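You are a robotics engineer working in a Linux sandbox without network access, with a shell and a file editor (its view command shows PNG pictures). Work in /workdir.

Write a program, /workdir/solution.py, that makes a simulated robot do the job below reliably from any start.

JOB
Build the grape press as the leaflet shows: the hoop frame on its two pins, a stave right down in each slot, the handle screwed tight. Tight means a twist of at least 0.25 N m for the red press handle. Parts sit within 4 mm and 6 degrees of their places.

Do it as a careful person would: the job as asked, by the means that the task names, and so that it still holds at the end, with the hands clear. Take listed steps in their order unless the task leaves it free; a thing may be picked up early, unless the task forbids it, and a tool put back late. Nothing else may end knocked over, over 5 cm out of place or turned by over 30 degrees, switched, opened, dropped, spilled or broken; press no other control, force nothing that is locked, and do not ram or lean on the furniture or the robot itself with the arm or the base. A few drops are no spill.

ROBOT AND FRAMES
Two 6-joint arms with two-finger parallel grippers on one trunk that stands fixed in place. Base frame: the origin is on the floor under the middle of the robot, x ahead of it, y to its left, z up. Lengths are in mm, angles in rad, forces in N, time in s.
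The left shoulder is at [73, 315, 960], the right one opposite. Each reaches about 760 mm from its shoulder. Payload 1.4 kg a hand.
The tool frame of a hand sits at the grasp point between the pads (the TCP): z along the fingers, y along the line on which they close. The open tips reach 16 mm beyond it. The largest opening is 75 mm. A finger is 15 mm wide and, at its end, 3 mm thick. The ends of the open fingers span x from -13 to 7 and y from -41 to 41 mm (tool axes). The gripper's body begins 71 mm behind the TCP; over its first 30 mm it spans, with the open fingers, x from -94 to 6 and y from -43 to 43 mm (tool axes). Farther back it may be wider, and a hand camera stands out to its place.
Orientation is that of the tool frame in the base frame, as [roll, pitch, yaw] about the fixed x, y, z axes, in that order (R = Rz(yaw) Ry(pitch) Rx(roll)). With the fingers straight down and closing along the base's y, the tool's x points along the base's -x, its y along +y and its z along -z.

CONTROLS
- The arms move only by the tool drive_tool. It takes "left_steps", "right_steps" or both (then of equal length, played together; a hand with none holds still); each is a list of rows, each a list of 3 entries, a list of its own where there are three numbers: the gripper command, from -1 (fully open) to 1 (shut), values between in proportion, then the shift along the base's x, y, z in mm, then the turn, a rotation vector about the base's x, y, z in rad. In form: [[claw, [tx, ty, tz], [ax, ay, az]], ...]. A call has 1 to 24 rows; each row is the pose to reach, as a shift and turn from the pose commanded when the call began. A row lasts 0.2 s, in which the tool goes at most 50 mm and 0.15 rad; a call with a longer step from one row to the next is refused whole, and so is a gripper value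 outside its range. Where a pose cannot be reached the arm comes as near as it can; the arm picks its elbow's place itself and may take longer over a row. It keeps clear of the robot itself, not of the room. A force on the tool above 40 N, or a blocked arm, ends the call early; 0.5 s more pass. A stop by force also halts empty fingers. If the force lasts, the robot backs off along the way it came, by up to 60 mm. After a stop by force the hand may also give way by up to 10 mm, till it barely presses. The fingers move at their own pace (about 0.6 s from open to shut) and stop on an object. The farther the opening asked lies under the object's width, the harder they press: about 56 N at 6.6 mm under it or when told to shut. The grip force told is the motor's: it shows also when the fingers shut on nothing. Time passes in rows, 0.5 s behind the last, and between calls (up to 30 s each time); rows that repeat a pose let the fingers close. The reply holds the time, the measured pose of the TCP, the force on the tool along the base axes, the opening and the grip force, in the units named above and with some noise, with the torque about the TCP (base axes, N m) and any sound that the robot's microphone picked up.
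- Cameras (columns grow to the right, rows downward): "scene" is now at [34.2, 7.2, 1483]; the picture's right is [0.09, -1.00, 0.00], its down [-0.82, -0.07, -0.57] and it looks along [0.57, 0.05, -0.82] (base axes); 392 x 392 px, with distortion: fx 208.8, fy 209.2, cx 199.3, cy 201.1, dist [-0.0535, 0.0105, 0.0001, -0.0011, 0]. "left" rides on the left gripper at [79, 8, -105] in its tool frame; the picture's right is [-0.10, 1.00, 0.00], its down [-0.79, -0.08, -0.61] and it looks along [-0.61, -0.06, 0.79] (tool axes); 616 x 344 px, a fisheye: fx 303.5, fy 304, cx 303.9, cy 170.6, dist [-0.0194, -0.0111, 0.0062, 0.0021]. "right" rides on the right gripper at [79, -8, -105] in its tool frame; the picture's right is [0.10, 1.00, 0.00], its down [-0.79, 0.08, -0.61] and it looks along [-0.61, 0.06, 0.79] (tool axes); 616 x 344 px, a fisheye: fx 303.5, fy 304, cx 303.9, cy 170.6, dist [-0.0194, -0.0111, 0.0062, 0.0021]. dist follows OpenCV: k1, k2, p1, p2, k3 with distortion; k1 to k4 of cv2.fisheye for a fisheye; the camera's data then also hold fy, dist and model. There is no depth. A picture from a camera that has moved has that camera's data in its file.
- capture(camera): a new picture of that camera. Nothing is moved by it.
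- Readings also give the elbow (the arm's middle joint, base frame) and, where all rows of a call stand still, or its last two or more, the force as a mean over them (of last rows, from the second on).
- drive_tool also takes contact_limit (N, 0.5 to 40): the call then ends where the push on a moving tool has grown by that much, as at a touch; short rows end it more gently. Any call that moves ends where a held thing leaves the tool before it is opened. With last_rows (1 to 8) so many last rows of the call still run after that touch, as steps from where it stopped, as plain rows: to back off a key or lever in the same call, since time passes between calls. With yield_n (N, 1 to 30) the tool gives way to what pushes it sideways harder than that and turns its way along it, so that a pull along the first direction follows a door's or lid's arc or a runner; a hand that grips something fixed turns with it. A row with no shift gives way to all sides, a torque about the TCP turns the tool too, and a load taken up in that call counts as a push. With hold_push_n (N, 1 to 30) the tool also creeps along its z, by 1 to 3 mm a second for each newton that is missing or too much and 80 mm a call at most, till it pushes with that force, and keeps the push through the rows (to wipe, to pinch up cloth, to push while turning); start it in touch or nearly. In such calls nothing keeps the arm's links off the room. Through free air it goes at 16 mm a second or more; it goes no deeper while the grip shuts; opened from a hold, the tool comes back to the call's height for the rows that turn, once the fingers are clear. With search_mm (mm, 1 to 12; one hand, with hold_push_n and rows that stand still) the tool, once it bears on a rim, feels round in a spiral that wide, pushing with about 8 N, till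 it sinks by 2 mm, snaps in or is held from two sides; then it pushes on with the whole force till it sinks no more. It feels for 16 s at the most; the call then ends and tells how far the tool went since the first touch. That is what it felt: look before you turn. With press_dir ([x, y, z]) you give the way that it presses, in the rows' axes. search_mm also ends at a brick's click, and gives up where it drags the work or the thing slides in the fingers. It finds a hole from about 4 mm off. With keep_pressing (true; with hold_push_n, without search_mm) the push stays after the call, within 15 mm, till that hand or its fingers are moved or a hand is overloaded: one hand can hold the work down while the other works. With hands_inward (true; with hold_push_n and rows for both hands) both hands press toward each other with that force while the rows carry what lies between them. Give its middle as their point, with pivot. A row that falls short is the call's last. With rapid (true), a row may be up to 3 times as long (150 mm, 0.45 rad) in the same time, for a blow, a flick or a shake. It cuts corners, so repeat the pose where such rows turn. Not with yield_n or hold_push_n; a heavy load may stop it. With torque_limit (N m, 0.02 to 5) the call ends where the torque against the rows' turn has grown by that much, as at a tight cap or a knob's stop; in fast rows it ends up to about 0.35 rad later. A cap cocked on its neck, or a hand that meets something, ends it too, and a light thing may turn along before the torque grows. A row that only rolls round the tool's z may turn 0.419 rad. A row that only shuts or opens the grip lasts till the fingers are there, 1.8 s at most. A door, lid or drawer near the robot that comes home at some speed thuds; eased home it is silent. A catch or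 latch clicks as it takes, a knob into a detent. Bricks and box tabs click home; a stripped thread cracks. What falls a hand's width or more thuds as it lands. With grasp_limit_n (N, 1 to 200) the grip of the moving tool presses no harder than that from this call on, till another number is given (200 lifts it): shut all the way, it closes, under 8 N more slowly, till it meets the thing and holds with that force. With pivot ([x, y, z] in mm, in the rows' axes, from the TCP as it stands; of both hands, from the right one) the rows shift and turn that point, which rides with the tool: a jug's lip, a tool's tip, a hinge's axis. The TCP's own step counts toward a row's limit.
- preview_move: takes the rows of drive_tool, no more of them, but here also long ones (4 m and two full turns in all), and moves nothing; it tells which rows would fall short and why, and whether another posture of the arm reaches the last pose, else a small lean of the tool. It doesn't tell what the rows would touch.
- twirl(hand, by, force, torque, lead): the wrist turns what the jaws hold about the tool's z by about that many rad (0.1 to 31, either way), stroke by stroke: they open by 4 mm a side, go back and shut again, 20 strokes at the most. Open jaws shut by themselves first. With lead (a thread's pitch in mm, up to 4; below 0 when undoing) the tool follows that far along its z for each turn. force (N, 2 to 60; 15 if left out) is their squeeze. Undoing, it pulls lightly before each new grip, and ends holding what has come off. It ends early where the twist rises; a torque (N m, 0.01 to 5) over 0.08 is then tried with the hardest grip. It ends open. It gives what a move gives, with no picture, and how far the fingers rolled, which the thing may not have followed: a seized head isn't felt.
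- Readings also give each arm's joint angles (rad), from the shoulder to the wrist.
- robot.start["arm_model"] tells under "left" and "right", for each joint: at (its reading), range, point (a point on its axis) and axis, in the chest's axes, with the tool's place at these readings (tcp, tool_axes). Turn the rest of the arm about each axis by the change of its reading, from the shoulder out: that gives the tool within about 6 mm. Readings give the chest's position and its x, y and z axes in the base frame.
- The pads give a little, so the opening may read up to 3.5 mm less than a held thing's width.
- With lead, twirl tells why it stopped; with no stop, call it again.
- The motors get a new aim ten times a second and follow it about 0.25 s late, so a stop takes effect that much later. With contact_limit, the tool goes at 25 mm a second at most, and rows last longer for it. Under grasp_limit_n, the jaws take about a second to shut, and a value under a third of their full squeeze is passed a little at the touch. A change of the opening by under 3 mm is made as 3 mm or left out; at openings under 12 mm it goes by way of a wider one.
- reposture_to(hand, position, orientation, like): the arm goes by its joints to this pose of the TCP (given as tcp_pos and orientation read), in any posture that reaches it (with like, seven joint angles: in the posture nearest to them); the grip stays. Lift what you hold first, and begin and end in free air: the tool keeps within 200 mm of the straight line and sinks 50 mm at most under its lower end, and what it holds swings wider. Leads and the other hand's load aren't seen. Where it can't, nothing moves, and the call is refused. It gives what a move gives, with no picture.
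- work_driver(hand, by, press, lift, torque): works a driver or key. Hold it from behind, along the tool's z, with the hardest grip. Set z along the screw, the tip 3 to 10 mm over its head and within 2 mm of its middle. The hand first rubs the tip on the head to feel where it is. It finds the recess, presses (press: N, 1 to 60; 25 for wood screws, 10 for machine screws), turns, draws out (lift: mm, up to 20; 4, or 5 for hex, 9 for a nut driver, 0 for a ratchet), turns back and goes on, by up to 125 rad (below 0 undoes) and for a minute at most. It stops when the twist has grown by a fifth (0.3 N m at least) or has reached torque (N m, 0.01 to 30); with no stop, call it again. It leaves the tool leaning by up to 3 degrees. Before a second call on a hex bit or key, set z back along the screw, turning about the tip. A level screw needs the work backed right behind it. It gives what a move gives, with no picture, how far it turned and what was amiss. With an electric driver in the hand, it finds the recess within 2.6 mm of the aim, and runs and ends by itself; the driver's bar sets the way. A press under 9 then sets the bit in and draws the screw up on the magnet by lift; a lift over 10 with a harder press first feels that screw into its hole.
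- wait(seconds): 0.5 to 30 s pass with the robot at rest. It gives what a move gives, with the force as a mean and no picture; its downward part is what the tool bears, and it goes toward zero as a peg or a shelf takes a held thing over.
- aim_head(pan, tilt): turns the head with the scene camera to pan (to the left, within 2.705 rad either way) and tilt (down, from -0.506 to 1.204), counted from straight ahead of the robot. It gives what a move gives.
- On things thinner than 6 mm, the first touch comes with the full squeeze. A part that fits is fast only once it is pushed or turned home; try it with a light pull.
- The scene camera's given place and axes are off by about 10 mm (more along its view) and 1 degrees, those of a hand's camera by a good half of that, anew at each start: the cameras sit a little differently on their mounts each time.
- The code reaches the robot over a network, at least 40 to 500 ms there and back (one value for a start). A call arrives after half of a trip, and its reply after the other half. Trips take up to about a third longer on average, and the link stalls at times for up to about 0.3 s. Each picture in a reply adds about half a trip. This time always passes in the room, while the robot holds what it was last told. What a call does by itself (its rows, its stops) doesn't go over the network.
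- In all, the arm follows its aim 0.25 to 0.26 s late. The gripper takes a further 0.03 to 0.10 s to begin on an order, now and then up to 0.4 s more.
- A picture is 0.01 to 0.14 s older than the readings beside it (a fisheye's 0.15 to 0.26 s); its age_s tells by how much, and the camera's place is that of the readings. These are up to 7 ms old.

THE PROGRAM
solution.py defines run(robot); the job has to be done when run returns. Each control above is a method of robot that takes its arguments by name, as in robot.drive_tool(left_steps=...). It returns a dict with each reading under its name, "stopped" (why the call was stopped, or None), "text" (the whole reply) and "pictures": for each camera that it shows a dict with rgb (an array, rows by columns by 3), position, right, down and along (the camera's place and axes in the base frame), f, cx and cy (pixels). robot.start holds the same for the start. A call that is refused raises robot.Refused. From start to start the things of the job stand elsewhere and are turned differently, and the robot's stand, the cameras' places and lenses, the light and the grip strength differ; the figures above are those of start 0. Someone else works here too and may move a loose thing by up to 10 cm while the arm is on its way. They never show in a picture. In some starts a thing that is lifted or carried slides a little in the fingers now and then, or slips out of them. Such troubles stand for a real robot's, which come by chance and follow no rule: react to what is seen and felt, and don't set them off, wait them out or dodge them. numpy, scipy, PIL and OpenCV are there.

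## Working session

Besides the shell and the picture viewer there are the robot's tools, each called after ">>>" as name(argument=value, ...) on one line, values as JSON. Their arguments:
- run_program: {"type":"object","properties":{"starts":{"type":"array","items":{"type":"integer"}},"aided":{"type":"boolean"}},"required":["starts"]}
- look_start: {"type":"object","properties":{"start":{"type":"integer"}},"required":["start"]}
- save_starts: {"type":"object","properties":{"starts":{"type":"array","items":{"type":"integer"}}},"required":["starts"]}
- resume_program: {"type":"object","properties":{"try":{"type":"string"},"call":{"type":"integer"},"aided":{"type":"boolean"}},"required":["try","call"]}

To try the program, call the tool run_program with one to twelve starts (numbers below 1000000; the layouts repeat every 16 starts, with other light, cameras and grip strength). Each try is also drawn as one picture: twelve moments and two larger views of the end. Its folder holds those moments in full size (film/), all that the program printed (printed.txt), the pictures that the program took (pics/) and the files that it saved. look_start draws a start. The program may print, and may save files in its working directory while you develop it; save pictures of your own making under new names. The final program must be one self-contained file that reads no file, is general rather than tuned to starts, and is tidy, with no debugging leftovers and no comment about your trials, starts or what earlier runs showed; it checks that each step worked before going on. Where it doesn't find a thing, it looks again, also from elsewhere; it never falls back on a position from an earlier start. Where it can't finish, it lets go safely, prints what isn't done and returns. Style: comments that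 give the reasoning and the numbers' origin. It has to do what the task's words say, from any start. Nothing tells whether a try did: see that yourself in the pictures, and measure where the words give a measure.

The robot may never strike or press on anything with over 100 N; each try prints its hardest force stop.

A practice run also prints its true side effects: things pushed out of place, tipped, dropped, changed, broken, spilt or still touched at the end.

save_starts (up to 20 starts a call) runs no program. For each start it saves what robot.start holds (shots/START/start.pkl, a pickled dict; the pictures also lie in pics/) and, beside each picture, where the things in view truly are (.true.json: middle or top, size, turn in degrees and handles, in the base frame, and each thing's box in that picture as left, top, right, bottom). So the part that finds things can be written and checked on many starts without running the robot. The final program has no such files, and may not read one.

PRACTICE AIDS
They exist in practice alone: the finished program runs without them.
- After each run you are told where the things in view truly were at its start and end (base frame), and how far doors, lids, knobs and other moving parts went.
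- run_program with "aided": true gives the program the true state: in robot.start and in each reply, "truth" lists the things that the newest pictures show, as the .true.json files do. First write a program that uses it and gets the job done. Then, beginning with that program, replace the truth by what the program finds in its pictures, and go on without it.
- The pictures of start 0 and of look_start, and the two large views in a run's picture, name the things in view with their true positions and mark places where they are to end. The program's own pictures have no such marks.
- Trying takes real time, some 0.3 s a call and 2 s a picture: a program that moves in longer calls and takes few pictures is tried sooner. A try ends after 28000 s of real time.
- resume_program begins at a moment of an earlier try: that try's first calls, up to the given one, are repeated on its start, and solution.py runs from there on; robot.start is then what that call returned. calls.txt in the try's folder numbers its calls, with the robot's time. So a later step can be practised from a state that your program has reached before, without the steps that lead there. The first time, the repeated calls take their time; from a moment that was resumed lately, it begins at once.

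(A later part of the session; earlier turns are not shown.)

```bash
cd /workdir && cat src/f_plan.py
```

```text
# ----------------------------------------------------------------------------------------------
# Choosing a grip
# ----------------------------------------------------------------------------------------------

# A way to hold a part: the fingers' heading and the pinched spot in the part's frame, the height of the
# fingertips' lowest corner, the part's width there, the opening with which to come and go, and what speaks against it.
Hold = namedtuple('Hold', 'heading x y tips width opening cost', defaults=[0.0])


def frame_hold(angle, way):
    """By the side of the upper hoop at this angle, the fingers heading that way along it (degrees). If it can be helped,
    that is a side without a post, and the inner finger doesn't lean over an end of the top block."""
    post = 3.4 * (angle % 90 == 0)
    cost = 3.0 if (angle, way) in ((30, 90), (150, -90)) else post
    return Hold(np.radians(angle + way), *((SLOT_AT + post / 2) * toward(np.radians(angle))[:2]), 63.0, 16.0 + post, 28.0 + post, cost)


HOLDS = {'strainer': [Hold(0.0, 0.0, 0.0, 7.0, 31.6, 50.0)],
         'board': [Hold(0.0, 0.0, 0.0, 18.5, 40.0, 58.0)],
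         'block': [Hold(0.0, x, 0.0, 5.0, 34.0, 48.0, 0.01 * abs(x)) for x in (0.0, -24.0)],
         'collar': [Hold(0.0, 0.0, 0.0, 8.0, 36.8, 56.0)],
         'handle': [Hold(heading, 0.0, 0.0, 7.0, 31.0, 47.0) for heading in (0.0, -0.45, 0.45)],
         'stave': [Hold(0.0, 0.0, 0.0, 98.0, STAVE_THICKNESS, 20.0), Hold(np.pi / 2, 0.0, 0.0, 98.0, STAVE_WIDTH, 35.0)],
         'frame': [frame_hold(angle, way) for angle in range(0, 180, 30) for way in (-90, 90)]}
# The base is only slid, by a side of its spout or by its wall.
WALLS = ([Hold(np.pi / 2, side * SPOUT_SIDE, -126.0, PAN_FLOOR + 3.0, 3.0, 18.0) for side in (-1, 1)]
         + [Hold(angle + way * np.pi / 2, *((PAN_RADIUS - 2.0) * toward(angle)[:2]), PAN_FLOOR + 3.0, 4.0, 20.0)
            for angle in np.radians(np.arange(-70, 251, 10)) for way in (-1, 1)])
ANY_WAY, BOTH_WAYS = yaws(12, 360), yaws(180, 360)
ALIKE = {'strainer': ANY_WAY, 'board': ANY_WAY, 'collar': ANY_WAY,  # the turns that leave a part looking the same
         'block': BOTH_WAYS, 'handle': BOTH_WAYS, 'stave': BOTH_WAYS, 'frame': BOTH_WAYS}
# For dragging a part: the radius and the height of its flat top, and those of its hub.
PLATES = {'strainer': (56.0, 3.4), 'board': (56.0, 15.4)}
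HUBS = {'strainer': (15.8, 22.0), 'board': (20.0, 30.0), 'collar': (15.6, 22.0), 'handle': (HANDLE_HUB, 25.7)}
TILTS = np.radians([0, 10, 18, 25, 31, 37, 42, 47, 52, 57, 62, 67])
# Leaning fingers reach farther, but their camera sees less of what is under them. A little lean is best; after
# two setbacks in a row others are preferred, so that a grip that fails isn't repeated for ever.
LEANS = (0.2, 0.2, -0.2, 0.5, 0.0, 0.35)

# A part's place: its pose on a parent (None for the table); the height over it at which the part is still in
# free air; the greatest height from which it may be let go; the turns that are equally right; and by how much
# the fingers may open there.
Place = namedtuple('Place', 'parent local entry slack turns play', defaults=[OPEN])
Grip = namedtuple('Grip', 'arm hold G turn place_turn')  # G is the tool's pose in the part's frame


def pose_of(place):
    return place.local if place.parent is None else place.parent.T @ place.local


def pockets(rack):
    return [Place(rack, pocket, 34.0, 0.0, BOTH_WAYS) for pocket in POCKETS]


def slots(base):
    return [Place(base, upright(*(SLOT_AT * toward(angle))[:2], PAN_FLOOR, angle + np.pi / 2), FRAME_TOP + 9.0, 36.0, BOTH_WAYS)
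            for angle in yaws(30, 360)]


def tool_on(hold, tilt, sideways=0.0):
    R = rot_z(hold.heading) @ rot_x(sideways) @ tool_axes(0.0, tilt)
    return pose(R, [hold.x, hold.y, hold.tips - (R @ (TIPS - PINCH))[2]] - R @ PINCH)


def tips_at(point, heading, tilt, roll=0.0):
    R = tool_axes(heading, tilt) @ rot_z(roll)
    return pose(R, point - R @ (TIPS * [np.cos(roll), 1.0, 1.0]))


def awkwardness(arm, poses):
    """How badly the worst of the poses suits the arm; infinite if one is out of reach."""
    worst = 0.0
    for T in poses:
        if leeway(joints_for(arm.side, T)) < -0.25:
            return np.inf
        q = arm.solve(T, 2)
        if leeway(q) < 0.02:
            return np.inf
        worst = max(worst, 1.2 * ramp(leeway(q), 0.4, 0.0) ** 2 + 0.25 * q[4] ** 2 + 0.08 * q[5] ** 2)
    return worst


def best_turn(room, T, turns, G, lifts, opening):
    """Of the equivalent turns, the one at which the hand does best at all the lifts over the pose: (cost, turn)."""
    options = []
    for turn in turns:
        poses = [shifted(spun(T, turn) @ G, lift * UP) for lift in lifts]
        options.append((awkwardness(room.arm, poses), turn, poses))
    best = (np.inf, 0.0)
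    for cost, turn, poses in sorted(options, key=lambda option: option[0]):
        if cost < best[0]:
            gap = min(room.gap(T, opening) for T in poses)
            if gap > 1.0:
                best = min(best, (cost + 0.8 * ramp(gap, 6.0, 1.0), turn))
    return best


def choose_grip(world, arms, part, place, where=None):
    """The best Grip for taking the part (at where, if not where it is) and for putting it in its place; or None.
    Without a place, taking it is enough."""
    best, least = None, np.inf
    rise = [STAVE_LENGTH + 5.0] * (part.kind == 'stave')  # a stave must go straight up till it is over the others
    tilts = (*(TILTS if part.kind in ('stave', 'frame') else TILTS[:-2]), *(() if rise else -TILTS[1:3]))
    for arm in arms:
        room = Room(world, arm, ignore=[part, *world.arms])  # the other arm will have made way
        for tilt, hold in itertools.product(tilts, HOLDS[part.kind]):
            G, cost = tool_on(hold, tilt), 1.5 * (tilt - world.lean) ** 2 + hold.cost
            turn = place_turn = 0.0
            if cost < least:
                more, turn = best_turn(room, part.T if where is None else where, ALIKE[part.kind], G, (0.0, 25.0, 55.0, *rise), hold.opening)
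                cost += more
            if cost < least and place is not None:
                lifts = (place.slack, (place.slack + place.entry) / 2, place.entry, *rise)
                more, place_turn = best_turn(room, pose_of(place), place.turns, G, lifts, hold.opening)
                cost += more
            if cost < least:
                best, least = Grip(arm, hold, G, turn, place_turn), cost
    return best


def choose_touch(world, options, width, ignore=()):
    """The best way to put the fingertips on something. Each option is a cost, the tool's pose at the touch, and
    the shift that it is to make from there. Returns the arm, the pose and the shift; or None."""
    best, least = None, np.inf
    for arm in world.arms:
        room = Room(world, arm, ignore=[*ignore, *world.arms])
        for cost, T, shift in sorted(options, key=lambda option: option[0]):
            poses = [T, shifted(T, 20.0 * UP), shifted(T, 45.0 * UP), shifted(T, shift / 2), shifted(T, shift)]
            cost += awkwardness(arm, poses) if cost < least else 0.0
            if cost < least:
                gap = min(room.gap(P, width) for P in poses[:3])
                if gap > 1.5 and cost + 0.8 * ramp(gap, 6.0, 1.5) < least:
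                    best, least = (arm, T, shift), cost + 0.8 * ramp(gap, 6.0, 1.5)
    return best


def drag_poses(part, outward, shift):
    """Poses of shut fingers, with their costs, from which they can draw a part along by the shift.

    Up to a tilt of 42 degrees their pads meet its top and hold there. Beyond that they slide, and must reach
    over an edge instead; with the hand rolled on its side they reach the farthest."""
    heading, spots, hooks = bearing(-shift), [], []
    if part.kind == 'block':
        # Drawn by one end, a block also swings into line with the arm.
        spots = [(0.04 * abs(y), apply(part.T, [x, y, 18.0])) for x in (-38.0, 38.0) for y in (-9.0, 0.0, 9.0)]
        across = abs(np.sin(heading - part.yaw))
        hooks = [apply(part.T, [x, 0.0, 12.0]) + (17.0 / across + 11.0) * toward(heading) for x in (-28.0, 28.0) if across > 0.87]
    else:
        hooks = [part.at + (HUBS[part.kind][0] + 11.0) * toward(heading) + (HUBS[part.kind][1] - 6.0) * UP]
    if part.kind in PLATES:
        radius, z = PLATES[part.kind]
        spots = [(cost, part.at - (radius - inset) * toward(outward) + z * UP) for cost, inset in ((0.0, 18.0), (0.3, 12.0), (0.7, 8.0))]
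    return ([(cost + 0.5 * tilt - 0.01 * (point - part.at) @ unit(shift), tips_at(point, outward + swing, tilt))
             for cost, point in spots for swing in (0.0, -0.35, 0.35) for tilt in TILTS[3:7]]
            + [(0.8 + tilt + abs(swing) - 0.01 * (point - part.at) @ toward(outward + np.pi), tips_at(point, heading + swing, tilt, roll))
               for point in hooks for swing in (0.0, -0.25, 0.25) for tilt in TILTS[4:] for roll in (0.0, -np.pi / 2, np.pi / 2)])


def in_the_way(world, body, shifts, margin=12.0):
    """For each other thing on the table, whether the body would come within the margin of it when slid by each of the shifts."""
    hits = {}
    for other in world.standing():
        if other is not body:
            touching = other.footprint()[:, None] - body.footprint()  # the shifts at which the two overlap
            gaps = -depth_in(touching, np.linspace(0.0, 1.0, 9)[:, None, None] * shifts)
            hits[other] = gaps.min(0) < min(margin, gaps[0, 0] - 0.5)
    return hits
```

```bash
cd /workdir && cat src/g_hands.py
```

```text
# ----------------------------------------------------------------------------------------------
# Handling the parts
# ----------------------------------------------------------------------------------------------

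class Hands:
    """Moving about, looking, taking and putting. One arm works at a time; the other waits aside."""

    def __init__(self, robot):
        self.world = World(robot)
        self.arms, self.parked, self.grip = self.world.arms, set(), None
        self.back = np.inf  # how far ahead the base stood at first: the leaflet stands behind that
        self.vacated = np.zeros(3)  # where the last part was taken from

    def nearest_arm(self, point):
        return min(self.arms, key=lambda arm: arm.distance(point))

    def other(self, arm):
        return self.arms[1 - self.arms.index(arm)]

    def park(self, arm):
        """Folds the arm to its own side, out of the head camera's view of the job."""
        if arm not in self.parked:
            arm.resync()
            side = np.sign(arm.axis[1])
            azimuth = side * max(1.25, 1.3 + side * self.world.ahead)
            goal = joints_for(arm.side, pose(tool_axes(azimuth, 0.0), arm.axis + 230.0 * toward(azimuth) + 1020.0 * UP))
            arm.follow(Room(self.world, arm).route(goal, arm.width, pace=45.0))
            self.parked.add(arm)

    def travel(self, arm, T, opening=None, alone=True):
        if alone:
            self.park(self.other(arm))
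        self.parked.discard(arm)
        arm.resync()
        path = Room(self.world, arm).route(arm.solve(T), max(arm.width, opening or 0.0))
        if opening is not None:
            arm.aim_grip(opening)
        arm.settle(T, path, rounds=1)

    def viewpoints(self, arm, target, distances, tilts=(-0.25, 0.0, 0.2, 0.4, 0.55)):
        """Poses, the best first, from which the arm's camera sees the target between or under the fingers."""
        room, options = Room(self.world, arm, ignore=[idle for idle in self.arms if idle.load is None]), []
        for far, swing, tilt in itertools.product(distances, (0.0, -0.4, 0.4, -0.8, 0.8, -1.4, 1.4), tilts):
            R = tool_axes(bearing(target - arm.axis) + swing, tilt)
            T = pose(R, target - R @ (CAMERA + far * unit([-0.4, 0.0, 0.9])))
            cost = awkwardness(arm, [T]) + 0.3 * tilt + 0.4 * (tilt < 0.0) + 0.004 * abs(far - distances[0])
            if (cost < np.inf and arm.distance(T[:3, 3]) > 200.0 and T[:3, 3] @ toward(self.world.ahead) < self.back + 100.0
                    and room.gap(T, OPEN) >= room.AMPLE):
                options.append((cost, swing, T))
        options.sort(key=lambda option: option[0])
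        swings = [swing for _, swing, _ in options]
        return [T for k, (_, swing, T) in enumerate(options) if swing not in swings[:k]]

    def inspect(self, arm, target, distances=(330.0, 280.0, 400.0)):
        """Goes to one viewpoint after the other, for as long as the caller wants more."""
        for T in self.viewpoints(arm, target, distances):
            self.travel(arm, T, OPEN)
            yield T

    def see(self, arm, part, hanging=0.0):
        """Measures a part from where the arm is, or else from elsewhere."""
        T, covariance = part.local.copy(), self.world.filter.own_doubt(part).copy()
        elsewhere = (looker for looker in (arm, self.other(arm)) for _ in self.inspect(looker, part.middle, (260.0, 330.0)))
        for looker in itertools.chain([arm], itertools.islice(elsewhere, 3)):
            seen = self.world.look(looker, part, hanging=hanging)[1]
            if part in seen and (part.parent is None or part.parent in seen) and (part.match > WOOD_MATCH or part.kind not in ('stave', 'block')):
                return
            if part.parent is not None:
                self.world.put(part, part.parent.T @ T, part.parent, covariance)
        if part.kind == 'stave':
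            self.world.forget(part)
        raise Setback(f'the {part.kind} is not to be seen where it should be')

    def expect(self, part, place, turn=0.0):
        """Notes a part as lying in its place, with the doubt of one that has just been let go."""
        self.world.put(part, spun(pose_of(place), turn), place.parent, doubt(1.0, 0.0, 0.0, 3.0) if place.parent is None else doubt(0.6, 2.0, 1.0, 3.0))

    def placed(self, kind, place):
        """The part that is in the place, or None."""
        apart = {part: np.abs(part.local[:3, 3] - place.local[:3, 3]) for part in self.world.all(kind) if part.parent is place.parent}
        return next((part for part, d in apart.items() if max(d[:2]) < 15.0 and (kind != 'block' or d[2] < 9.0)), None)

    def sight(self, arm, part):
        """Looks at a part that is about to be touched. Returns how far it is from where it was thought to be."""
        was = apply(inv(arm.T) @ part.T, part.shape.box)
        self.world.filter.widen(part, doubt(1.0, 0.0, 0.0, 1.0))
        seen = self.world.look(arm, part)[1]
        if part in seen or (part.parent in seen and part.seen < ENOUGH_POINTS):
            return np.linalg.norm(apply(inv(arm.T) @ part.T, part.shape.box) - was, axis=1).max()
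        self.world.sure.discard(part)
        self.see(arm, part)
        return np.inf

    def take(self, part, place):
        """Takes the part with a grip that suits its place, and lifts it. Returns the Grip, or None if none suits."""
        world = self.world
        for _ in range(4):
            grip = choose_grip(world, self.arms, part, place)
            if grip is None:
                return None
            arm = grip.arm

            def tool(lift):
                return shifted(spun(part.T, grip.turn) @ grip.G, lift * UP)

            self.travel(arm, tool(55.0), grip.hold.opening)
            if self.sight(arm, part) > 25.0:
                continue
            over = part.shape.box[1, 2] - grip.hold.tips + 9.0
            arm.settle(tool(over), arm.line(tool(over), 15.0), rounds=1)
            if self.sight(arm, part) < 10.0:
                break
        else:
            raise Setback(f'the {part.kind} does not stay put')
        arm.settle(tool(over))
        if arm.slide(-over * UP, 9.0, insist=2.0)[2] < -6.0:
            arm.slide(over * UP)
            raise Setback(f'the fingers came down on the {part.kind}')
        arm.open_to(0.0)
        if not -5.0 < arm.width - grip.hold.width < 3.0:
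            arm.open_to(grip.hold.opening)
            arm.slide(over * UP)
            raise Setback(f'the fingers missed the {part.kind}')
        # The pads centre and square the part; along them it stays as it stood.
        slip = step_between(np.eye(4), inv(arm.T) @ spun(part.T, grip.turn) @ grip.G) * [1, 0, 1, 0, 1, 0]
        held = moved(np.eye(4), slip) @ inv(grip.G)
        # A part that is taken out of the press again must come all the way up.
        lift = 55.0 if part.parent is not place.parent or part.parent is None else max(pose_of(place)[2, 3] + place.entry - part.at[2], 20.0)
        arm.load, self.grip, self.vacated = part, grip, part.at
        world.put(part, arm.T @ held, arm, doubt_in_fingers(part, held, 1.0, 0.025, 0.01))
        arm.slide(lift * UP)
        self.check_load(arm)
        return grip

    def check_load(self, arm):
        """Looks, and measures how the load sits in the fingers. Returns what was seen."""
        part = arm.load
        seen = self.world.look(arm, part)[1]
        if part not in seen:
            raise Setback(f'the {part.kind} is not in the fingers as it was')
        return seen

    @staticmethod
    def tool_over(grip, place, lift):
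        return shifted(spun(pose_of(place), grip.place_turn), lift * UP) @ inv(grip.arm.load.local)

    def post_watcher(self, arm):
        """Has the other arm look from the side at the foot of the arm's load. Returns it, or None if it has no such view."""
        watcher, foot, options = self.other(arm), arm.load.at, []
        for T in self.viewpoints(watcher, foot, (390.0, 450.0, 520.0), (0.4, 0.55, 0.7, 0.85)):
            way = bearing(foot - apply(T, CAMERA))
            if np.sign(arm.axis[1]) * wrap(way - bearing(foot - arm.axis)) > 0.6:  # on its own side of the forearm
                # It sees best what goes across its view, and a load swings across the line on which the fingers close.
                options.append((0.15 * len(options) - abs(toward(way) @ arm.T[:3, 1]), T))
        for _, T in sorted(options, key=lambda option: option[0]):
            with contextlib.suppress(Setback):
                self.travel(watcher, T, OPEN, alone=False)
                return watcher
        return None

    def bring_over(self, grip, place, watcher, offset=(0.0, 0.0, 0.0)):
        """Holds the load truly over its place, but for the offset."""
        arm = grip.arm
        for _ in range(3):
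            self.check_load(arm)
            if watcher is not None:
                self.world.look(watcher, arm.load)
            T = shifted(self.tool_over(grip, place, place.entry), offset)
            far = np.linalg.norm(step_between(arm.T, T) * [1, 1, 1, 100, 100, 100])
            if far > 40.0:
                self.travel(arm, T, alone=False)
            else:
                arm.settle(T, arm.line(T, 12.0) if far > 8.0 else ())
            if far < 4.0:
                break

    def enter(self, grip, place, depth):
        """Carries the load over and lowers it by the depth. Where it meets a rim or glances off, it comes up and is
        aimed anew, with the other arm watching. Returns that arm, if it does."""
        arm, part, watcher = grip.arm, grip.arm.load, None
        stave = part.kind == 'stave'
        # Beyond a lean of 28 degrees, a hand's camera sees neither a tall load's foot nor what is under it.
        blind = part.kind in ('stave', 'frame') and place.parent is not None and -grip.G[2, 2] < np.cos(np.radians(28))
        self.travel(arm, self.tool_over(grip, place, place.entry))
        # The looks are good to about 1 mm, which is also a slot's play; later tries feel round the aim.
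        for tries, (x, y) in enumerate([(0, 0), (0, 0), (0, -1.5), (0, 1.5), (-1.5, 0), (1.5, 0), (0, -3), (0, 3)]):
            if watcher is None and (tries or blind):
                watcher = self.post_watcher(arm)
            self.bring_over(grip, place, watcher, pose_of(place)[:3, :3] @ [x, y, 0.0])
            short = arm.slide(-depth * UP, 6.0, insist=1.0)
            if stave:  # turned by 3 degrees, it jams in the slot's mouth
                short = arm.wiggle(part.at)
            astray = stave and np.hypot(*short[:2]) > 3.5
            if stave and watcher is not None and part in self.world.look(watcher, part)[1]:
                astray = np.hypot(*(part.at - pose_of(place)[:3, 3])[:2]) > 6.0  # beside the hoop, it is 13 mm off
            if short[2] > -8.0 and not astray:
                return watcher
            arm.slide(depth * UP)
        raise Setback(f'the {part.kind} does not go in')

    def find_pins(self, grip, place, watcher):
        """Gets the frame onto its pins. Held from one side, it may bind on them, and then sinks when it is wiggled or
        let go. Where it stays higher than that, it comes up, is aimed anew and turned a little."""
        arm = grip.arm
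        for turn, binding in ((0.0, 9.0), (0.04, 13.0), (-0.04, 13.0), (0.0, 13.0), (0.0, 16.0)):
            if arm.wiggle(place.parent.at)[2] > -binding:
                return
            arm.slide(40.0 * UP)
            self.bring_over(grip._replace(place_turn=grip.place_turn + turn), place._replace(entry=40.0), watcher)
            arm.slide(-40.0 * UP, 6.0, insist=1.0)
        raise Setback('the frame does not go on its pins')

    def put(self, grip, place):
        """Lowers the load into its place as far as the hand has room, and lets go."""
        arm = grip.arm
        watcher = self.enter(grip, place, 26.0)
        room, release = Room(self.world, arm), place.slack
        for lift in np.arange(place.slack, -0.1, -2.0):
            poses = [self.tool_over(grip, place, lift - down) for down in (0.0, 4.0)]
            if awkwardness(arm, poses) == np.inf or min(room.gap(T, grip.hold.opening) for T in poses) < 2.5:
                break
            release = lift
        with contextlib.suppress(Setback):  # the load is guided by now, and what becomes of it will be seen
            arm.slide((release + 26.0 - place.entry) * UP, 10.0, insist=2.0)
        if arm.load.kind == 'frame' and place.parent is not None:
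            self.find_pins(grip, place, watcher)
        self.let_go(grip, place)

    def let_go(self, grip, place):
        arm, part = grip.arm, grip.arm.load
        clear = self.tool_over(grip, place, max(place.entry, 45.0))[2, 3]
        arm.load = None
        self.expect(part, place, grip.place_turn)
        arm.follow([arm.aim])
        arm.open_to(min(grip.hold.opening, grip.hold.width + place.play))
        arm.rise(clear - arm.pose_at(arm.aim)[2, 3])
        self.see(arm, part, hanging=place.entry - 10.0)

    def touch(self, part, options, width, ignore=()):
        """Puts the fingertips on the part in the best of the options, which a function gives by what is known
        then (see choose_touch). Returns the arm and its shift; or None if there is no way."""
        for _ in range(4):
            chosen, planned = choose_touch(self.world, options(), width, ignore), part.T
            if chosen is None:
                return None
            arm, T, shift = chosen
            self.travel(arm, shifted(T, 45.0 * UP), width)
            if self.sight(arm, part) < 20.0:
                T = shifted(T, apply(part.T @ inv(planned), T[:3, 3]) - T[:3, 3] + 45.0 * UP)
                arm.settle(T, rounds=2)
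                arm.slide(-45.0 * UP, 10.0, insist=2.0)
                return arm, shift
        raise Setback(f'the {part.kind} does not stay put')

    def lift_off(self, arm, part, gone, turn_doubt):
        """Lifts the fingertips from a part that they have drawn about that far, and looks where it has got to."""
        self.world.put(part, shifted(part.T, gone * [1, 1, 0]), None, doubt(12.0, 0.0, 0.0, turn_doubt))
        arm.rise(55.0)
        self.see(arm, part)


class Mover(Hands):
    """Finding things, and getting them within reach."""

    def __init__(self, robot):
        super().__init__(robot)
        self.top = None  # the outline within which things may be put

    def free_places(self, part, shunned=()):
        """Rows of x, y and yaw at which the part can lie on the table, clear of other things and the shunned outlines."""
        grid, rows = np.mgrid[-200.0:800.0:15.0, -900.0:900.0:15.0].reshape(2, -1).T, []
        own = np.linalg.norm(grid - (part.at if part.parent is None else self.vacated)[:2], axis=1) < 16.0
        grid = grid[(depth_in(self.top, grid) > 20.0) & (own | (grid @ toward(self.world.ahead)[:2] < self.back))]
        for yaw in yaws(20, 180) if ALIKE[part.kind] is BOTH_WAYS else (0.0,):
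            outline = turned(hull(np.concatenate(part.shape.corners)), yaw)
            spots = grid[depth_in(self.top, grid[:, None] + outline).min(1) > 8.0]
            for taken in [*shunned] + [other.footprint() for other in self.world.standing() if other is not part]:
                spots = spots[depth_in(taken[:, None] - outline, spots) < -15.0]
            rows.append(np.c_[spots, np.full(len(spots), yaw)])
        return np.concatenate(rows)

    def spare_places(self, part, arms, shunned=()):
        """Some unlike places, the handiest for the arms first, at which to leave the part for a while."""
        if part.kind == 'stave':
            free = [place for place in pockets(self.world.one('rack')) if self.placed('stave', place) is None]
            return sorted(free, key=lambda place: max(arm.distance(pose_of(place)[:3, 3]) for arm in arms))
        rows, chosen = self.free_places(part, shunned), []
        # An arm works best at about 430 mm from its axis, with the fingers heading away from that.
        headings = rows[:, 2] - bearing((rows[:, :2] - arms[0].axis[:2]).T) + np.array([[hold.heading] for hold in HOLDS[part.kind]])
        off = (np.max([np.abs(arm.distance(rows) - 430.0) for arm in arms], 0)
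               + 100.0 * np.abs(wrap(headings, np.pi)).min(0) * (ALIKE[part.kind] is BOTH_WAYS))
        for x, y, yaw in rows[np.argsort(off)]:
            if len(chosen) < 30 and all(np.hypot(x - a, y - b) + 60.0 * abs(wrap(yaw - c, np.pi)) > 40.0 for a, b, c in chosen):
                chosen.append((x, y, yaw))
        return [Place(None, upright(x, y, TABLE_Z, yaw), 30.0, 0.0, ALIKE[part.kind]) for x, y, yaw in chosen]

    def set_aside(self, part, place, shunned=()):
        """Lays the part where it can be taken anew for the place. Returns whether there was such a spot."""
        world, goal = self.world, part.T if place is None else pose_of(place)
        takers = sorted((arm for arm in self.arms if choose_grip(world, [arm], part, None)), key=lambda arm: arm.distance(goal[:3, 3]))
        for giver in sorted(self.arms, key=lambda arm: arm.distance(goal[:3, 3])) if takers else ():
            for between in self.spare_places(part, [giver, takers[0]], shunned):
                grip = self.take(part, between) if choose_grip(world, [giver], part, place, where=pose_of(between)) else None
                if grip is not None:
                    self.put(grip, between)
                    return True
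        return False

    def clear_around(self, part):
        """Lays aside the nearest other part that may keep a hand from this one. Returns whether it did."""
        inward = unit((self.nearest_arm(part.at).axis - part.at)[:2])
        needed = hull([part.footprint() + along * inward + 50.0 * toward(a)[:2] for along in (0.0, 110.0) for a in yaws(45, 360)])
        others = [other for other in self.world.standing() if other is not part and other.kind in HOLDS
                  and depth_in(needed[:, None] - other.footprint(), np.zeros(2)) > 0.0]
        return any(self.set_aside(other, None, [needed]) for other in sorted(others, key=lambda other: np.linalg.norm(other.at - part.at)))

    def drag(self, part):
        """Draws a small part nearer with shut fingers. Returns whether there was a way."""
        def options():
            outward = bearing(part.at - self.nearest_arm(part.at).axis)
            shifts = np.array([-far * toward(outward + swing) for far in (75.0, 50.0, 25.0) for swing in np.arange(-1.2, 1.3, 0.3)])
            costs = shifts @ toward(outward) / 60.0 + 2.0 * (np.linalg.norm(shifts, axis=1) < 30.0)  # the shortest is for tight spots
            for other, hit in in_the_way(self.world, part, shifts).items():
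                costs[hit] += 1.5 if other.kind in SMALL else np.inf  # small parts are just nudged along
            return [(costs[k] + cost, T, shifts[k]) for k in np.argsort(costs)[:8] if costs[k] < np.inf
                    for cost, T in drag_poses(part, outward, shifts[k])]

        touched = self.touch(part, options, 0.0, ignore=[part]) if part.kind in SMALL else None
        if touched is None:
            return False
        arm, shift = touched
        start, began = arm.pose_at(arm.aim), arm.at
        # The tips press down with 4 N, and lead by the 2 N at which such a part then slides.
        press, pull = (wrench_of(force, start[:3, :3] @ TIPS) for force in (-4.0 * UP, 2.2 * unit(shift)))
        with contextlib.suppress(Setback):  # if the part sticks, what has been gained is kept
            arm.follow([arm.aim] * 3, press, hold=0)
            arm.follow([arm.aim, *arm.line(shifted(start, shift), 8.0)], press + pull)
        arm.follow([arm.solve(shifted(start, (arm.at - began) * [1, 1, 0]))], hold=0)
        self.lift_off(arm, part, arm.at - began, 25.0)
        return True

    def pull(self, base, goal):
        """Pinches a wall on that side of the base, and slides the base to the goal. Returns whether there was a way."""
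        def options():
            shift = (goal - base.at) * [1, 1, 0]
            # Held off its line of travel, the base would swing round.
            offs = [abs(wrap(np.arctan2(hold.y, hold.x) + base.yaw - bearing(shift))) for hold in WALLS]
            # Pads that sit askew on the wall creep off it, so they are trusted for a short way only.
            short = shift * min(1.0, 50.0 / np.linalg.norm(shift))
            return [(1.5 * off + 0.3 * tilt + 2.0 * abs(sideways), base.T @ tool_on(hold, tilt, sideways), short if sideways else shift)
                    for hold, off in zip(WALLS, offs) if off < 0.5 for tilt in TILTS[:7] for sideways in (0.0, -0.15, 0.15, -0.3, 0.3)]

        touched = self.touch(base, options, 19.0)
        if touched is None:
            return False
        arm, shift = touched
        way, began, rest = unit(shift), arm.at, np.inf
        arm.open_to(0.0)
        with contextlib.suppress(Setback):  # if the base sticks, what has been gained is kept
            while 1.0 < arm.width < 12.0:
                # The base slides at about 17 N, which stretch the arm by 6 mm. Asked for 26 N, the tool creeps 4 mm a row.
                before, rest = rest, (began + shift - arm.at) @ way + 6.0
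                if not 6.0 < rest < before - 2.0:
                    break
                if before == np.inf:
                    arm.follow([arm.aim] * 3, wrench_of(10.0 * way - 2.0 * UP), hold=0)
                arm.drive(np.zeros((int(np.clip(rest / 4.0, 3, 14)), 6)), hold_push_n=26.0, press_dir=way.tolist())
        arm.resync()
        gone = arm.at - began
        arm.open_to(19.0)
        self.world.unturned.add(base)
        self.lift_off(arm, base, gone, 8.0)
        return True

    def fetch(self, parts, place):
        """Takes one of the parts with a grip that suits the place. If there is none, they or their neighbours are first moved."""
        # Beyond 680 mm the arm is nearly straight, and too unsure to grip.
        for _ in range(3):
            if self.nearest_arm(parts[0].at).distance(parts[0].at) < 680.0 or not self.drag(parts[0]):
                break
        for _ in range(9):
            for part in parts:
                grip = self.take(part, place)
                if grip is not None:
                    return grip
            stuck = [part for part in parts if not choose_grip(self.world, self.arms, part, None)]
            if any(self.set_aside(part, place) for part in parts) or any(map(self.drag, stuck)) or any(map(self.clear_around, stuck)):
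                continue
            if parts[0].kind != 'block' or len(place.turns) > 2:
                break
            # Fingers lean only along a block, so a place across the arm may be out of reach. It goes on askew, to be turned later.
            place = place._replace(turns=np.r_[BOTH_WAYS - 0.35, BOTH_WAYS + 0.35])
        raise Setback(f'no grip gets a {parts[0].kind} to its place')

    def search(self):
        """Goes on looking till every part has been found, and has been confirmed from near."""
        world, world.ghosts = self.world, []
        lookouts = [(arm, arm.axis + far * toward(world.ahead + swing) + TABLE_Z * UP)
                    for arm in self.arms for far in (290.0, 520.0) for swing in (0.0, -0.6, 0.6, -1.2, 1.2)]
        for _ in range(30):
            body = next((body for body in world.standing() if body not in world.sure), None)
            # The small parts are laid out together, so what is missing is likely near the others.
            near = np.mean([other.at for other in world.bodies if other.kind in SMALL] or [np.zeros(3)], 0)
            lookouts.sort(key=lambda lookout: np.linalg.norm(lookout[1] - near) + 1e4 * (depth_in(world.table(), lookout[1]) < -80.0))
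            if body is not None:
                self.confirm(body)
            elif world.missing() and lookouts:
                arm, target = lookouts.pop(0)
                for _ in itertools.islice(self.inspect(arm, target, (400.0, 330.0, 470.0)), 1):
                    world.discover(world.look(arm)[0])
                    world.discover(world.survey_view())  # the arm no longer hides from the head what it did
            else:
                break
        if world.missing():
            raise Setback(f'not to be found: {", ".join(world.missing())}')

    def seek_staves(self, places):
        """Looks whether staves that have been lost stand in some of the places."""
        world, holder = self.world, places[0].parent
        arm = self.nearest_arm(holder.at)
        viewpoints = itertools.islice(self.inspect(arm, holder.at + 80.0 * UP), 4)
        while len(world.all('stave')) < len(POCKETS) and next(viewpoints, None) is not None:
            view = world.look(arm)[0]
            for place in places:
                if self.placed('stave', place) is None:
                    stave = Body('stave', SHAPES['stave'], np.eye(4))
                    self.expect(stave, place)
                    if world.try_fit(view, [stave])[0] < WOOD_MATCH + 0.05 or stave.seen < 50:
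                        world.forget(stave)

    def confirm(self, body):
        """Looks at a body from near, and forgets it if it isn't there."""
        world, seen = self.world, []
        for arm in sorted(self.arms, key=lambda arm: arm.distance(body.at)):
            for _ in itertools.islice(self.inspect(arm, body.middle, (330.0, 400.0, 470.0)), 2):
                view, found = world.look(arm)
                world.discover(view)
                seen.append(body in found)
                if body in world.sure:
                    return
        if any(seen) or not seen or any(rider in world.sure for rider in world.group(body)):
            world.sure.add(body)
        else:
            world.forget(body)
            world.ghosts.append(body)

    def put_back(self, arm):
        """Puts the load in a spare place."""
        part, room = arm.load, Room(self.world, arm, ignore=self.arms)
        for place in self.spare_places(part, [arm]):
            cost, turn = best_turn(room, pose_of(place), place.turns, inv(part.local), (0.0, place.entry), self.grip.hold.opening)
            if cost < np.inf:
                return self.put(self.grip._replace(place_turn=turn), place)

    def set_down(self, arm):
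        """The last resort: lowers the load, however it sits in the fingers, till it bears on a free spot of the table."""
        part, spots = arm.load, self.free_places(arm.load)
        off = np.abs(arm.distance(spots) - 430.0) + 0.3 * np.linalg.norm(spots[:, :2] - part.at[:2], axis=1)
        x, y, _ = spots[np.argmin(off + 500.0 * np.abs(wrap(spots[:, 2] - part.yaw, np.pi)))]
        self.travel(arm, shifted(arm.T, [x, y, TABLE_Z + 50.0] - part.at))
        arm.slide(-52.0 * UP, 6.0)
        arm.load = None
        self.world.put(part, upright(x, y, TABLE_Z, part.yaw), None, doubt(3.0, 0.0, 0.0, 5.0))
        arm.open_to(self.grip.hold.opening)
        arm.rise(60.0)

    def lift_clear(self, arm):
        part = arm.load
        if part is not None and arm.width < 4.0:  # it has slipped out
            self.world.forget(part)
            arm.load = part = None
        if part is None and arm.claw == 1.0 and arm.width > 4.0:
            arm.open_to(arm.width + 12.0)
        lowest = arm.at[2] - 16.0 if part is None else apply(part.T, part.shape.points)[:, 2].min()
        arm.rise(np.clip(TABLE_Z + SPINDLE_TOP + 10.0 - lowest, 0.0, 45.0 if part is None else 160.0))

    def free_hand(self, arm):
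        """After a setback: lifts the hand clear, and puts down what it still holds."""
        self.lift_clear(arm)
        for put_down in (self.put_back, self.set_down):
            try:
                if arm.load is not None:
                    put_down(arm)
            except Setback:
                self.lift_clear(arm)
        if arm.load is not None:
            raise Setback(f'there is no place for the {arm.load.kind} in the {arm.side} hand')
```

```bash
cd /workdir && cat src/h_job.py
```

```text
# ----------------------------------------------------------------------------------------------
# The job
# ----------------------------------------------------------------------------------------------

HANDLE_Z = 162.0  # the top of the collar; each part lies on the one before
# Where a fingertip presses on a part that isn't down: how far from its middle, and how high.
PRESS_AT = {'strainer': (24.0, 3.4), 'board': (28.0, 15.4), 'block': (20.0, 18.0), 'collar': (13.0, 22.0), 'frame': (74.0, FRAME_TOP)}
# The job allows 4 mm and 6 degrees. Parts are put right from the first of these figures on, and refused beyond the second.
HIGH, ASKEW = (3.0, 4.0), (0.045, 0.08)
CRANK = np.array([-2.0, 0.0, 2.0])  # the spot of the shut fingers that bears on the handle's rod; nearer the tips they ride over it
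CRANK_AT = 42.0  # from the spindle: between the hub and the ball


def misfit(part, place):
    """By how much a part stands higher than its place, leans, and is turned."""
    off = inv(place.local) @ part.local
    return off[2, 3], np.linalg.norm(off[:2, 2]), wrap(bearing(off[:3, 0]), np.pi)


class Job(Mover):

    @property
    def base(self):
        return self.world.one('base')

    def survey(self):
        """Finds all parts with the head's camera, and sets each arm's camera right against them."""
        world = self.world
        for arm in self.arms:
            self.park(arm)
        world.discover(world.survey_view())
        for base, arm in itertools.product(world.all('base'), self.arms):
            self.back = base.at @ toward(world.ahead) + 20.0
            for _ in self.inspect(arm, base.at + 40.0 * UP, (380.0, 450.0, 520.0)):
                view, seen = world.look(arm, base)
                if base in seen:
                    world.discover(view)
                    break
        self.search()
        self.back = self.base.at @ toward(world.ahead) + 20.0
        self.top = np.concatenate([hull(world.table(surely=True))] + [body.footprint() for body in world.standing()])

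    def best_shift(self):
        """Where to slide the base, and the small parts that lie in that way.

        The arm that takes the staves must reach all slots, which it does well up to 500 mm from the spindle and
        hardly at 560. The other parts can be handed over if their arm is too far, but that takes time."""
        world, base = self.world, self.base
        shifts = np.r_[np.zeros((1, 3)), np.mgrid[-240.0:240.0:12.0, -240.0:240.0:12.0, 0:1].reshape(3, -1).T]
        spots, far = base.at + shifts, np.linalg.norm(shifts, axis=1)
        stave_arm = self.nearest_arm(world.one('rack').at)
        parts_arm = self.nearest_arm(np.mean([body.at for body in world.standing() if body.kind in SMALL], 0))
        cost = (2.0 * (np.maximum(stave_arm.distance(spots) - 485.0, 0.0) / 50.0) ** 2 + 1.2 * ramp(parts_arm.distance(spots), 505.0, 600.0)
                + 0.2 * (far > 0.0) + 0.002 * far)
        cost[(depth_in(self.top, spots) < PAN_RADIUS) & (far > 0.0)] = np.inf  # its feet stand under the rim
        hits = in_the_way(world, base, shifts, 20.0)
        best = np.argmin(cost + sum(np.where(hit, 0.25 if other.kind in SMALL else np.inf, 0.0) for other, hit in hits.items()))
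        return shifts[best], [other for other, hit in hits.items() if hit[best]]

    def bring_base(self):
        base = self.base
        for _ in range(10):
            shift, blockers = self.best_shift()
            # A pull is good to about 15 mm, so a short one pays only at the end of the reach.
            if np.linalg.norm(shift) < (25.0 if self.nearest_arm(base.at).distance(base.at) < 525.0 else 10.0):
                return
            if blockers:
                swept = hull([base.footprint() + along * shift[:2] + 16.0 * toward(a)[:2] for along in (0, 1) for a in yaws(90, 360)])
                if not (any(self.set_aside(part, None, [swept]) for part in blockers) or any(map(self.drag, blockers))):
                    raise Setback(f'there is no room for the {blockers[0].kind} that is in the way of the base')
            elif not self.pull(base, base.at + shift):
                raise Setback('the base cannot be pulled nearer')

    def loose(self, kind):
        return [part for part in self.world.all(kind) if part.parent is not self.base]

    def install(self, kind, place, order):
        """Brings a part of the kind to the place, unless one is there, and sees to it that it sits right."""
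        if self.placed(kind, place) is None:
            if not self.loose(kind):
                raise Setback(f'no {kind} is to be found')
            for body in [self.base] + self.loose(kind):
                if body in self.world.unturned:
                    self.see(self.nearest_arm(body.at), body)
            self.put(self.fetch(sorted(self.loose(kind), key=order), place), place)
        self.put_right(self.placed(kind, place), place)

    def put_right(self, part, place):
        """Presses, turns or puts in anew a part that doesn't sit right."""
        if part not in self.world.sure:
            self.expect(part, place, wrap(part.yaw - bearing(pose_of(place)[:3, 0])))
            self.see(self.nearest_arm(part.at), part, hanging=place.entry - 10.0)
        for tries in range(6):
            high, tilt, turn = misfit(part, place)
            if high < HIGH[tries > 0] and tilt < (0.035 if part.kind == 'frame' else 0.07):  # the wide frame leans least
                if abs(turn) < ASKEW[tries > 0] or part.kind != 'block':
                    return
                self.square(part, place)
            elif tries % 3 < 2:
                self.press_down(part, place)
            elif (grip := self.take(part, place)) is not None:
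                self.put(grip, place)
        raise Setback(f'the {part.kind} does not sit right')

    def press_down(self, part, place):
        def options():
            inward = [bearing(arm.axis - part.at) for arm in self.arms]
            if part.kind == 'stave':
                points = [apply(part.T, [0.0, 0.0, STAVE_LENGTH])]
            else:
                points = [apply(part.T, PRESS_AT[part.kind][0] * toward(angle) + PRESS_AT[part.kind][1] * UP) for angle in yaws(180, 360)]
            return [(tilt, tips_at(point, angle + np.pi + swing, tilt), np.zeros(3))
                    for point in points for angle in inward for swing in (0.0, -0.6, 0.6) for tilt in TILTS[:9]]

        touched = self.touch(part, options, 0.0, ignore=[part])
        if touched is None:
            raise Setback(f'the {part.kind} stands too high and is out of reach')
        arm = touched[0]
        for force in (3.0, 6.0):
            arm.follow([arm.solve(arm.T)] * 3, wrench_of(-force * UP, arm.T[:3, :3] @ TIPS))
        arm.follow([arm.solve(arm.T)] * 2)
        arm.slide(45.0 * UP)
        self.expect(part, place, wrap(part.yaw - bearing(pose_of(place)[:3, 0])))
        self.see(arm, part, hanging=place.entry - 10.0)

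    def square(self, block, place):
        """Turns a block about the spindle into its place, by its end. The closing fingers alone take out 0.06 rad."""
        holds = [Hold(0.0, x, 0.0, 10.0, 34.0, 45.0) for x in (-30.0, -35.0, -24.0, 29.0)]
        off = misfit(block, place)[2]
        rest = off - np.clip(off, -0.06, 0.06)
        touched = self.touch(self.base, lambda: [(0.5 * tilt, spun(pose_of(place), turn + rest) @ tool_on(hold, tilt), np.zeros(3))
                                                 for hold in holds for turn in BOTH_WAYS for tilt in TILTS[:-2]], holds[0].opening)
        if touched is None:
            return
        arm = touched[0]
        arm.open_to(holds[0].width - 2.0)
        arm.swing(self.base.at, -rest)
        arm.open_to(holds[0].opening)
        for carried_along in self.world.all('block'):
            if carried_along.parent is self.base and carried_along.at[2] > block.at[2]:
                self.world.put(carried_along, spun(carried_along.T, -off), self.base, doubt(0.6, 0.5, 0.3, 5.0))
        self.expect(block, place)
        arm.rise(SPINDLE_TOP - 15.0 - place.local[2, 3])
        self.see(arm, block)

    def on_spindle(self, kind, z, yaw=0.0):
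        entry = SPINDLE_TOP + 10.0 - z
        return Place(self.base, upright(0.0, 0.0, z, yaw), entry, min(66.0, entry - 30.0), ALIKE[kind])

    def stack(self, kind, z, yaw=0.0):
        # The part nearest to the base is most in the way.
        self.install(kind, self.on_spindle(kind, z, yaw), lambda part: np.linalg.norm(part.at - self.base.at))

    def turn_of(self, place):
        """Looks by how much the block in the place has been turned out of it."""
        block, arm = self.placed('block', place), self.nearest_arm(self.base.at)
        self.world.put(block, spun(pose_of(place), misfit(block, place)[2]), self.base, doubt(0.6, 0.5, 0.3, 5.0))
        try:
            self.see(arm, block)
        except Setback:
            self.world.unturned.add(block)
            self.see(arm, block)
        return misfit(block, place)[2]

    def check_blocks(self):
        """Fingers pass close by the two upper blocks and may turn them. With the middle one, the lowest may have gone along."""
        lowest, middle, top = (self.on_spindle('block', 86.0 + 18.0 * k, k * np.pi / 2)._replace(entry=0.0) for k in range(3))
        self.turn_of(top)
        apart = misfit(self.placed('block', lowest), lowest)[2] - misfit(self.placed('block', middle), middle)[2]
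        if abs(self.turn_of(middle) + apart) > ASKEW[1] or self.placed('block', lowest) not in self.world.sure:
            off = self.turn_of(lowest)
            if abs(off) > ASKEW[1]:  # the fingers reach down to it only past a top block that is in line with it
                self.put_right(self.placed('block', top), top._replace(local=spun(top.local, off)))
                self.put_right(self.placed('block', lowest), lowest)
        for place in (middle, top):
            self.put_right(self.placed('block', place), place)

    def seat_frame(self):
        self.world.unturned.add(self.base)  # the pins leave little room for an error in its yaw
        self.install('frame', Place(self.base, upright(0.0, 0.0, PAN_FLOOR), SPINDLE_TOP + 11.0 - PAN_FLOOR, 0.0, BOTH_WAYS, 5.5), id)

    def set_stave(self, slot):
        # The staves nearest to the base are kept for last: only they may be within reach of both arms.
        self.install('stave', slots(self.base)[slot], lambda part: -np.linalg.norm(part.at - self.base.at))

    def start_handle(self):
        """Sets the handle on the spindle's tip and turns it on, pressing lightly, as far as the wrist goes."""
        place = Place(self.base, upright(0.0, 0.0, HANDLE_Z), SPINDLE_TOP + 10.0 - HANDLE_Z, 10.0, ANY_WAY)
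        if self.placed('handle', place) is not None:
            return
        grip = self.fetch([self.world.one('handle')], place)
        arm, room = grip.arm, Room(self.world, grip.arm)

        def cost(turn):
            poses = [self.tool_over(grip._replace(place_turn=turn), place, lift) for lift in (8.0, place.entry)]
            return awkwardness(arm, poses) if room.gap(poses[0], grip.hold.opening) > 3.0 else np.inf

        limit = cost(grip.place_turn) + 0.7
        last, first = (list(itertools.takewhile(lambda turn: cost(turn) <= limit, grip.place_turn + way * yaws(5, 65)))[-1] for way in (-1, 1))
        self.enter(grip._replace(place_turn=first), place, 20.0)  # it comes to rest on the thread after 16 mm
        on = shifted(arm.pose_at(arm.aim), -arm.shortfall()[2] * UP)
        about = upright(*self.base.at)
        with contextlib.suppress(Setback):  # once on the thread, it must not be lifted again
            arm.follow([arm.aim] + [arm.solve(spun(about, -turn) @ inv(about) @ on) for turn in np.arange(0.0, first - last, 0.075)], wrench_of(-3.0 * UP))
            arm.follow([arm.aim])
        here = upright(0.0, 0.0, arm.load.at[2] - TABLE_Z, arm.load.yaw - self.base.yaw)
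        self.let_go(grip._replace(place_turn=0.0), place._replace(local=here, entry=0.0))

    def crank_pose(self, arm, angle, z, tilt):
        R = tool_axes(bearing(self.base.at - arm.axis), tilt)
        return pose(R, self.base.at + CRANK_AT * toward(angle) + (z + HANDLE_ARM_Z) * UP - R @ CRANK)

    def crank_angle(self, arm):
        return bearing(apply(arm.T, CRANK) - self.base.at)

    def engage(self):
        """Lowers shut fingers midway between the rods, behind the one that runs away from the arm or to its left.
        Returns the arm, the fingers' angle about the spindle and their tilt."""
        handle, arm = self.world.one('handle'), self.nearest_arm(self.base.at)
        if handle in self.world.unturned:
            self.see(arm, handle)
        z, heading, room = handle.local[2, 3], bearing(self.base.at - arm.axis), Room(self.world, arm, ignore=[handle, *self.arms])
        # At about 40 degrees the hand's body passes over the hub, and its camera over the staves.
        for tilt in np.radians([40, 35, 45, 30, 50, 25]):
            circle = [self.crank_pose(arm, angle, HANDLE_Z, tilt) for angle in yaws(30, 360)]
            if awkwardness(arm, circle) < 1.0 and min(room.gap(T, 0.0) for T in circle) > 3.0:
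                break
        else:
            raise Setback('the fingers cannot go round the spindle')
        angle = heading + 0.2 + (handle.yaw - heading - 0.2) % np.pi + np.pi / 2
        self.travel(arm, self.crank_pose(arm, angle, z + 45.0, tilt), 0.0)
        if arm.slide(-45.0 * UP, insist=2.0)[2] < -5.0:
            arm.slide(45.0 * UP)
            self.world.unturned.add(handle)
            raise Setback('the fingers came down on the handle')
        return arm, angle, tilt

    def engaged(self, arm, z):
        """Whether the fingers are still on the circle on which they bear on a rod of the handle at the height z."""
        spot = apply(arm.T, CRANK) - self.base.at
        return abs(np.hypot(*spot[:2]) - CRANK_AT) < 10.0 and spot[2] - z - HANDLE_ARM_Z < 7.5

    def disengage(self, arm, tilt):
        handle, angle = self.world.one('handle'), self.crank_angle(arm)
        z = handle.local[2, 3]
        arm.follow([arm.solve(self.crank_pose(arm, angle + back, z, tilt)) for back in (0.0, 0.0, 0.2, 0.4)])
        arm.slide(45.0 * UP)
        self.world.unturned.add(handle)
        self.see(arm, handle)

    def follow_handle(self, arm, z):
        """The rod lies about 0.35 rad ahead of the middle of the fingers that push it."""
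        handle = self.world.one('handle')
        self.world.put(handle, upright(*self.base.at[:2], TABLE_Z + z, self.crank_angle(arm) - 0.35), self.base, doubt(0.5, 2.5, 0.7, 12.0))

    def run_down(self):
        """Cranks the handle round with the fingers till it stalls on the collar. The thread's pitch is 2 mm."""
        handle = self.world.one('handle')
        arm, angle, tilt = self.engage()
        heading, z = bearing(self.base.at - arm.axis), handle.local[2, 3]
        for eighth in range(1, 8 * 10):
            angles, z = angle - np.pi / 16 * np.arange(1, 5), max(z - 0.25, HANDLE_Z)
            # 2 N turn the free handle. Pulled toward the arm, the leaning fingers would ride up without a push down.
            forces = [2.0 * toward(a - np.pi / 2) for a in angles]
            arm.follow([arm.solve(self.crank_pose(arm, a, z, tilt)) for a in angles],
                       np.array([wrench_of(f + np.tan(tilt) * min(f @ toward(heading), 0.0) * UP) for f in forces]))
            angle = angles[-1]
            stalled = wrap(self.crank_angle(arm) - angle) > 0.45  # running free, they lag by 0.15 at most
            if stalled or eighth % 8 == 0:
                self.follow_handle(arm, z)
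            if stalled:
                break
            if eighth % 8 == 0:
                self.world.look(arm, handle)
                z = handle.local[2, 3]
        self.disengage(arm, tilt)
        if not stalled or abs(handle.local[2, 3] - HANDLE_Z) > 2.5:
            raise Setback('the handle has not come down on the collar')

    def tighten(self):
        """Pushes the rod with 12 N at 42 mm: twice the twist that is asked for, and too little to slide the base."""
        handle = self.world.one('handle')
        arm, angle, tilt = self.engage()
        angles = angle - np.linspace(0.0, np.pi / 2 - 0.35, 9)
        arm.follow([arm.solve(self.crank_pose(arm, a, HANDLE_Z, tilt)) for a in angles])
        angle = angles[-1]
        forces, before = [3.0, 6.0, 8.0, 10.0, 11.0, 12.0, 12.0, 12.0], np.nan
        while forces and self.engaged(arm, HANDLE_Z):
            force = forces.pop(0)
            arm.follow([arm.solve(self.crank_pose(arm, angle, HANDLE_Z, tilt))] * 2, wrench_of(force * toward(angle - 0.35 - np.pi / 2)))
            before, angle = angle, self.crank_angle(arm)
        held = self.engaged(arm, HANDLE_Z) and abs(wrap(angle - before)) < 0.08
        self.follow_handle(arm, HANDLE_Z)
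        self.disengage(arm, tilt)
        if not held or abs(handle.local[2, 3] - HANDLE_Z) > 2.5:
            raise Setback('the handle did not stand up to the push')

    def screw_tight(self):
        self.run_down()
        self.tighten()

    def steps(self):
        return ([('survey', self.survey, ()), ('base', self.bring_base, ()),
                 ('strainer', self.stack, ('strainer', 34.0)), ('board', self.stack, ('board', 56.0))]
                + [(f'block {k + 1}', self.stack, ('block', 86.0 + 18.0 * k, k * np.pi / 2)) for k in range(3)]
                + [('frame', self.seat_frame, ()), ('blocks in line', self.check_blocks, ())]
                + [(f'stave {k + 1}', self.set_stave, (k,)) for k in range(12)]
                + [('blocks in line', self.check_blocks, ()), ('collar', self.stack, ('collar', 140.0)), ('handle', self.start_handle, ()),
                   ('handle tight', self.screw_tight, ())])

    def withdraw(self):
        for arm in self.arms:
            if arm not in self.parked:
                self.free_hand(arm)
        for arm in self.arms:
            self.park(arm)

    def recover(self):
        """Frees the hands, and finds anew what is not where it was."""
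        world = self.world
        self.withdraw()
        view, seen = world.look(None)
        world.sure -= {body for body in world.standing() if body not in seen}
        world.discover(view)
        self.search()
        self.seek_staves(pockets(world.one('rack')))
        self.seek_staves(slots(self.base))

    def attempt(self, name, step, arguments):
        """Does a step, with a fresh start after each setback. Returns whether it is done."""
        for tries, lean in enumerate(LEANS):
            self.world.lean = lean
            try:
                if tries and self.top is not None:
                    self.recover()
                step(*arguments)
                return True
            except Setback as setback:
                print(f'{name}: {setback}')
        return False


def run(robot):
    job = Job(robot)
    steps = job.steps()
    left = [name for name, _, _ in itertools.dropwhile(lambda step: job.attempt(*step), steps)]
    try:
        job.withdraw()
    except Setback as setback:
        print(f'withdrawing: {setback}')
    print('Not done: ' + ', '.join(left) if left else 'The press is built.')
```

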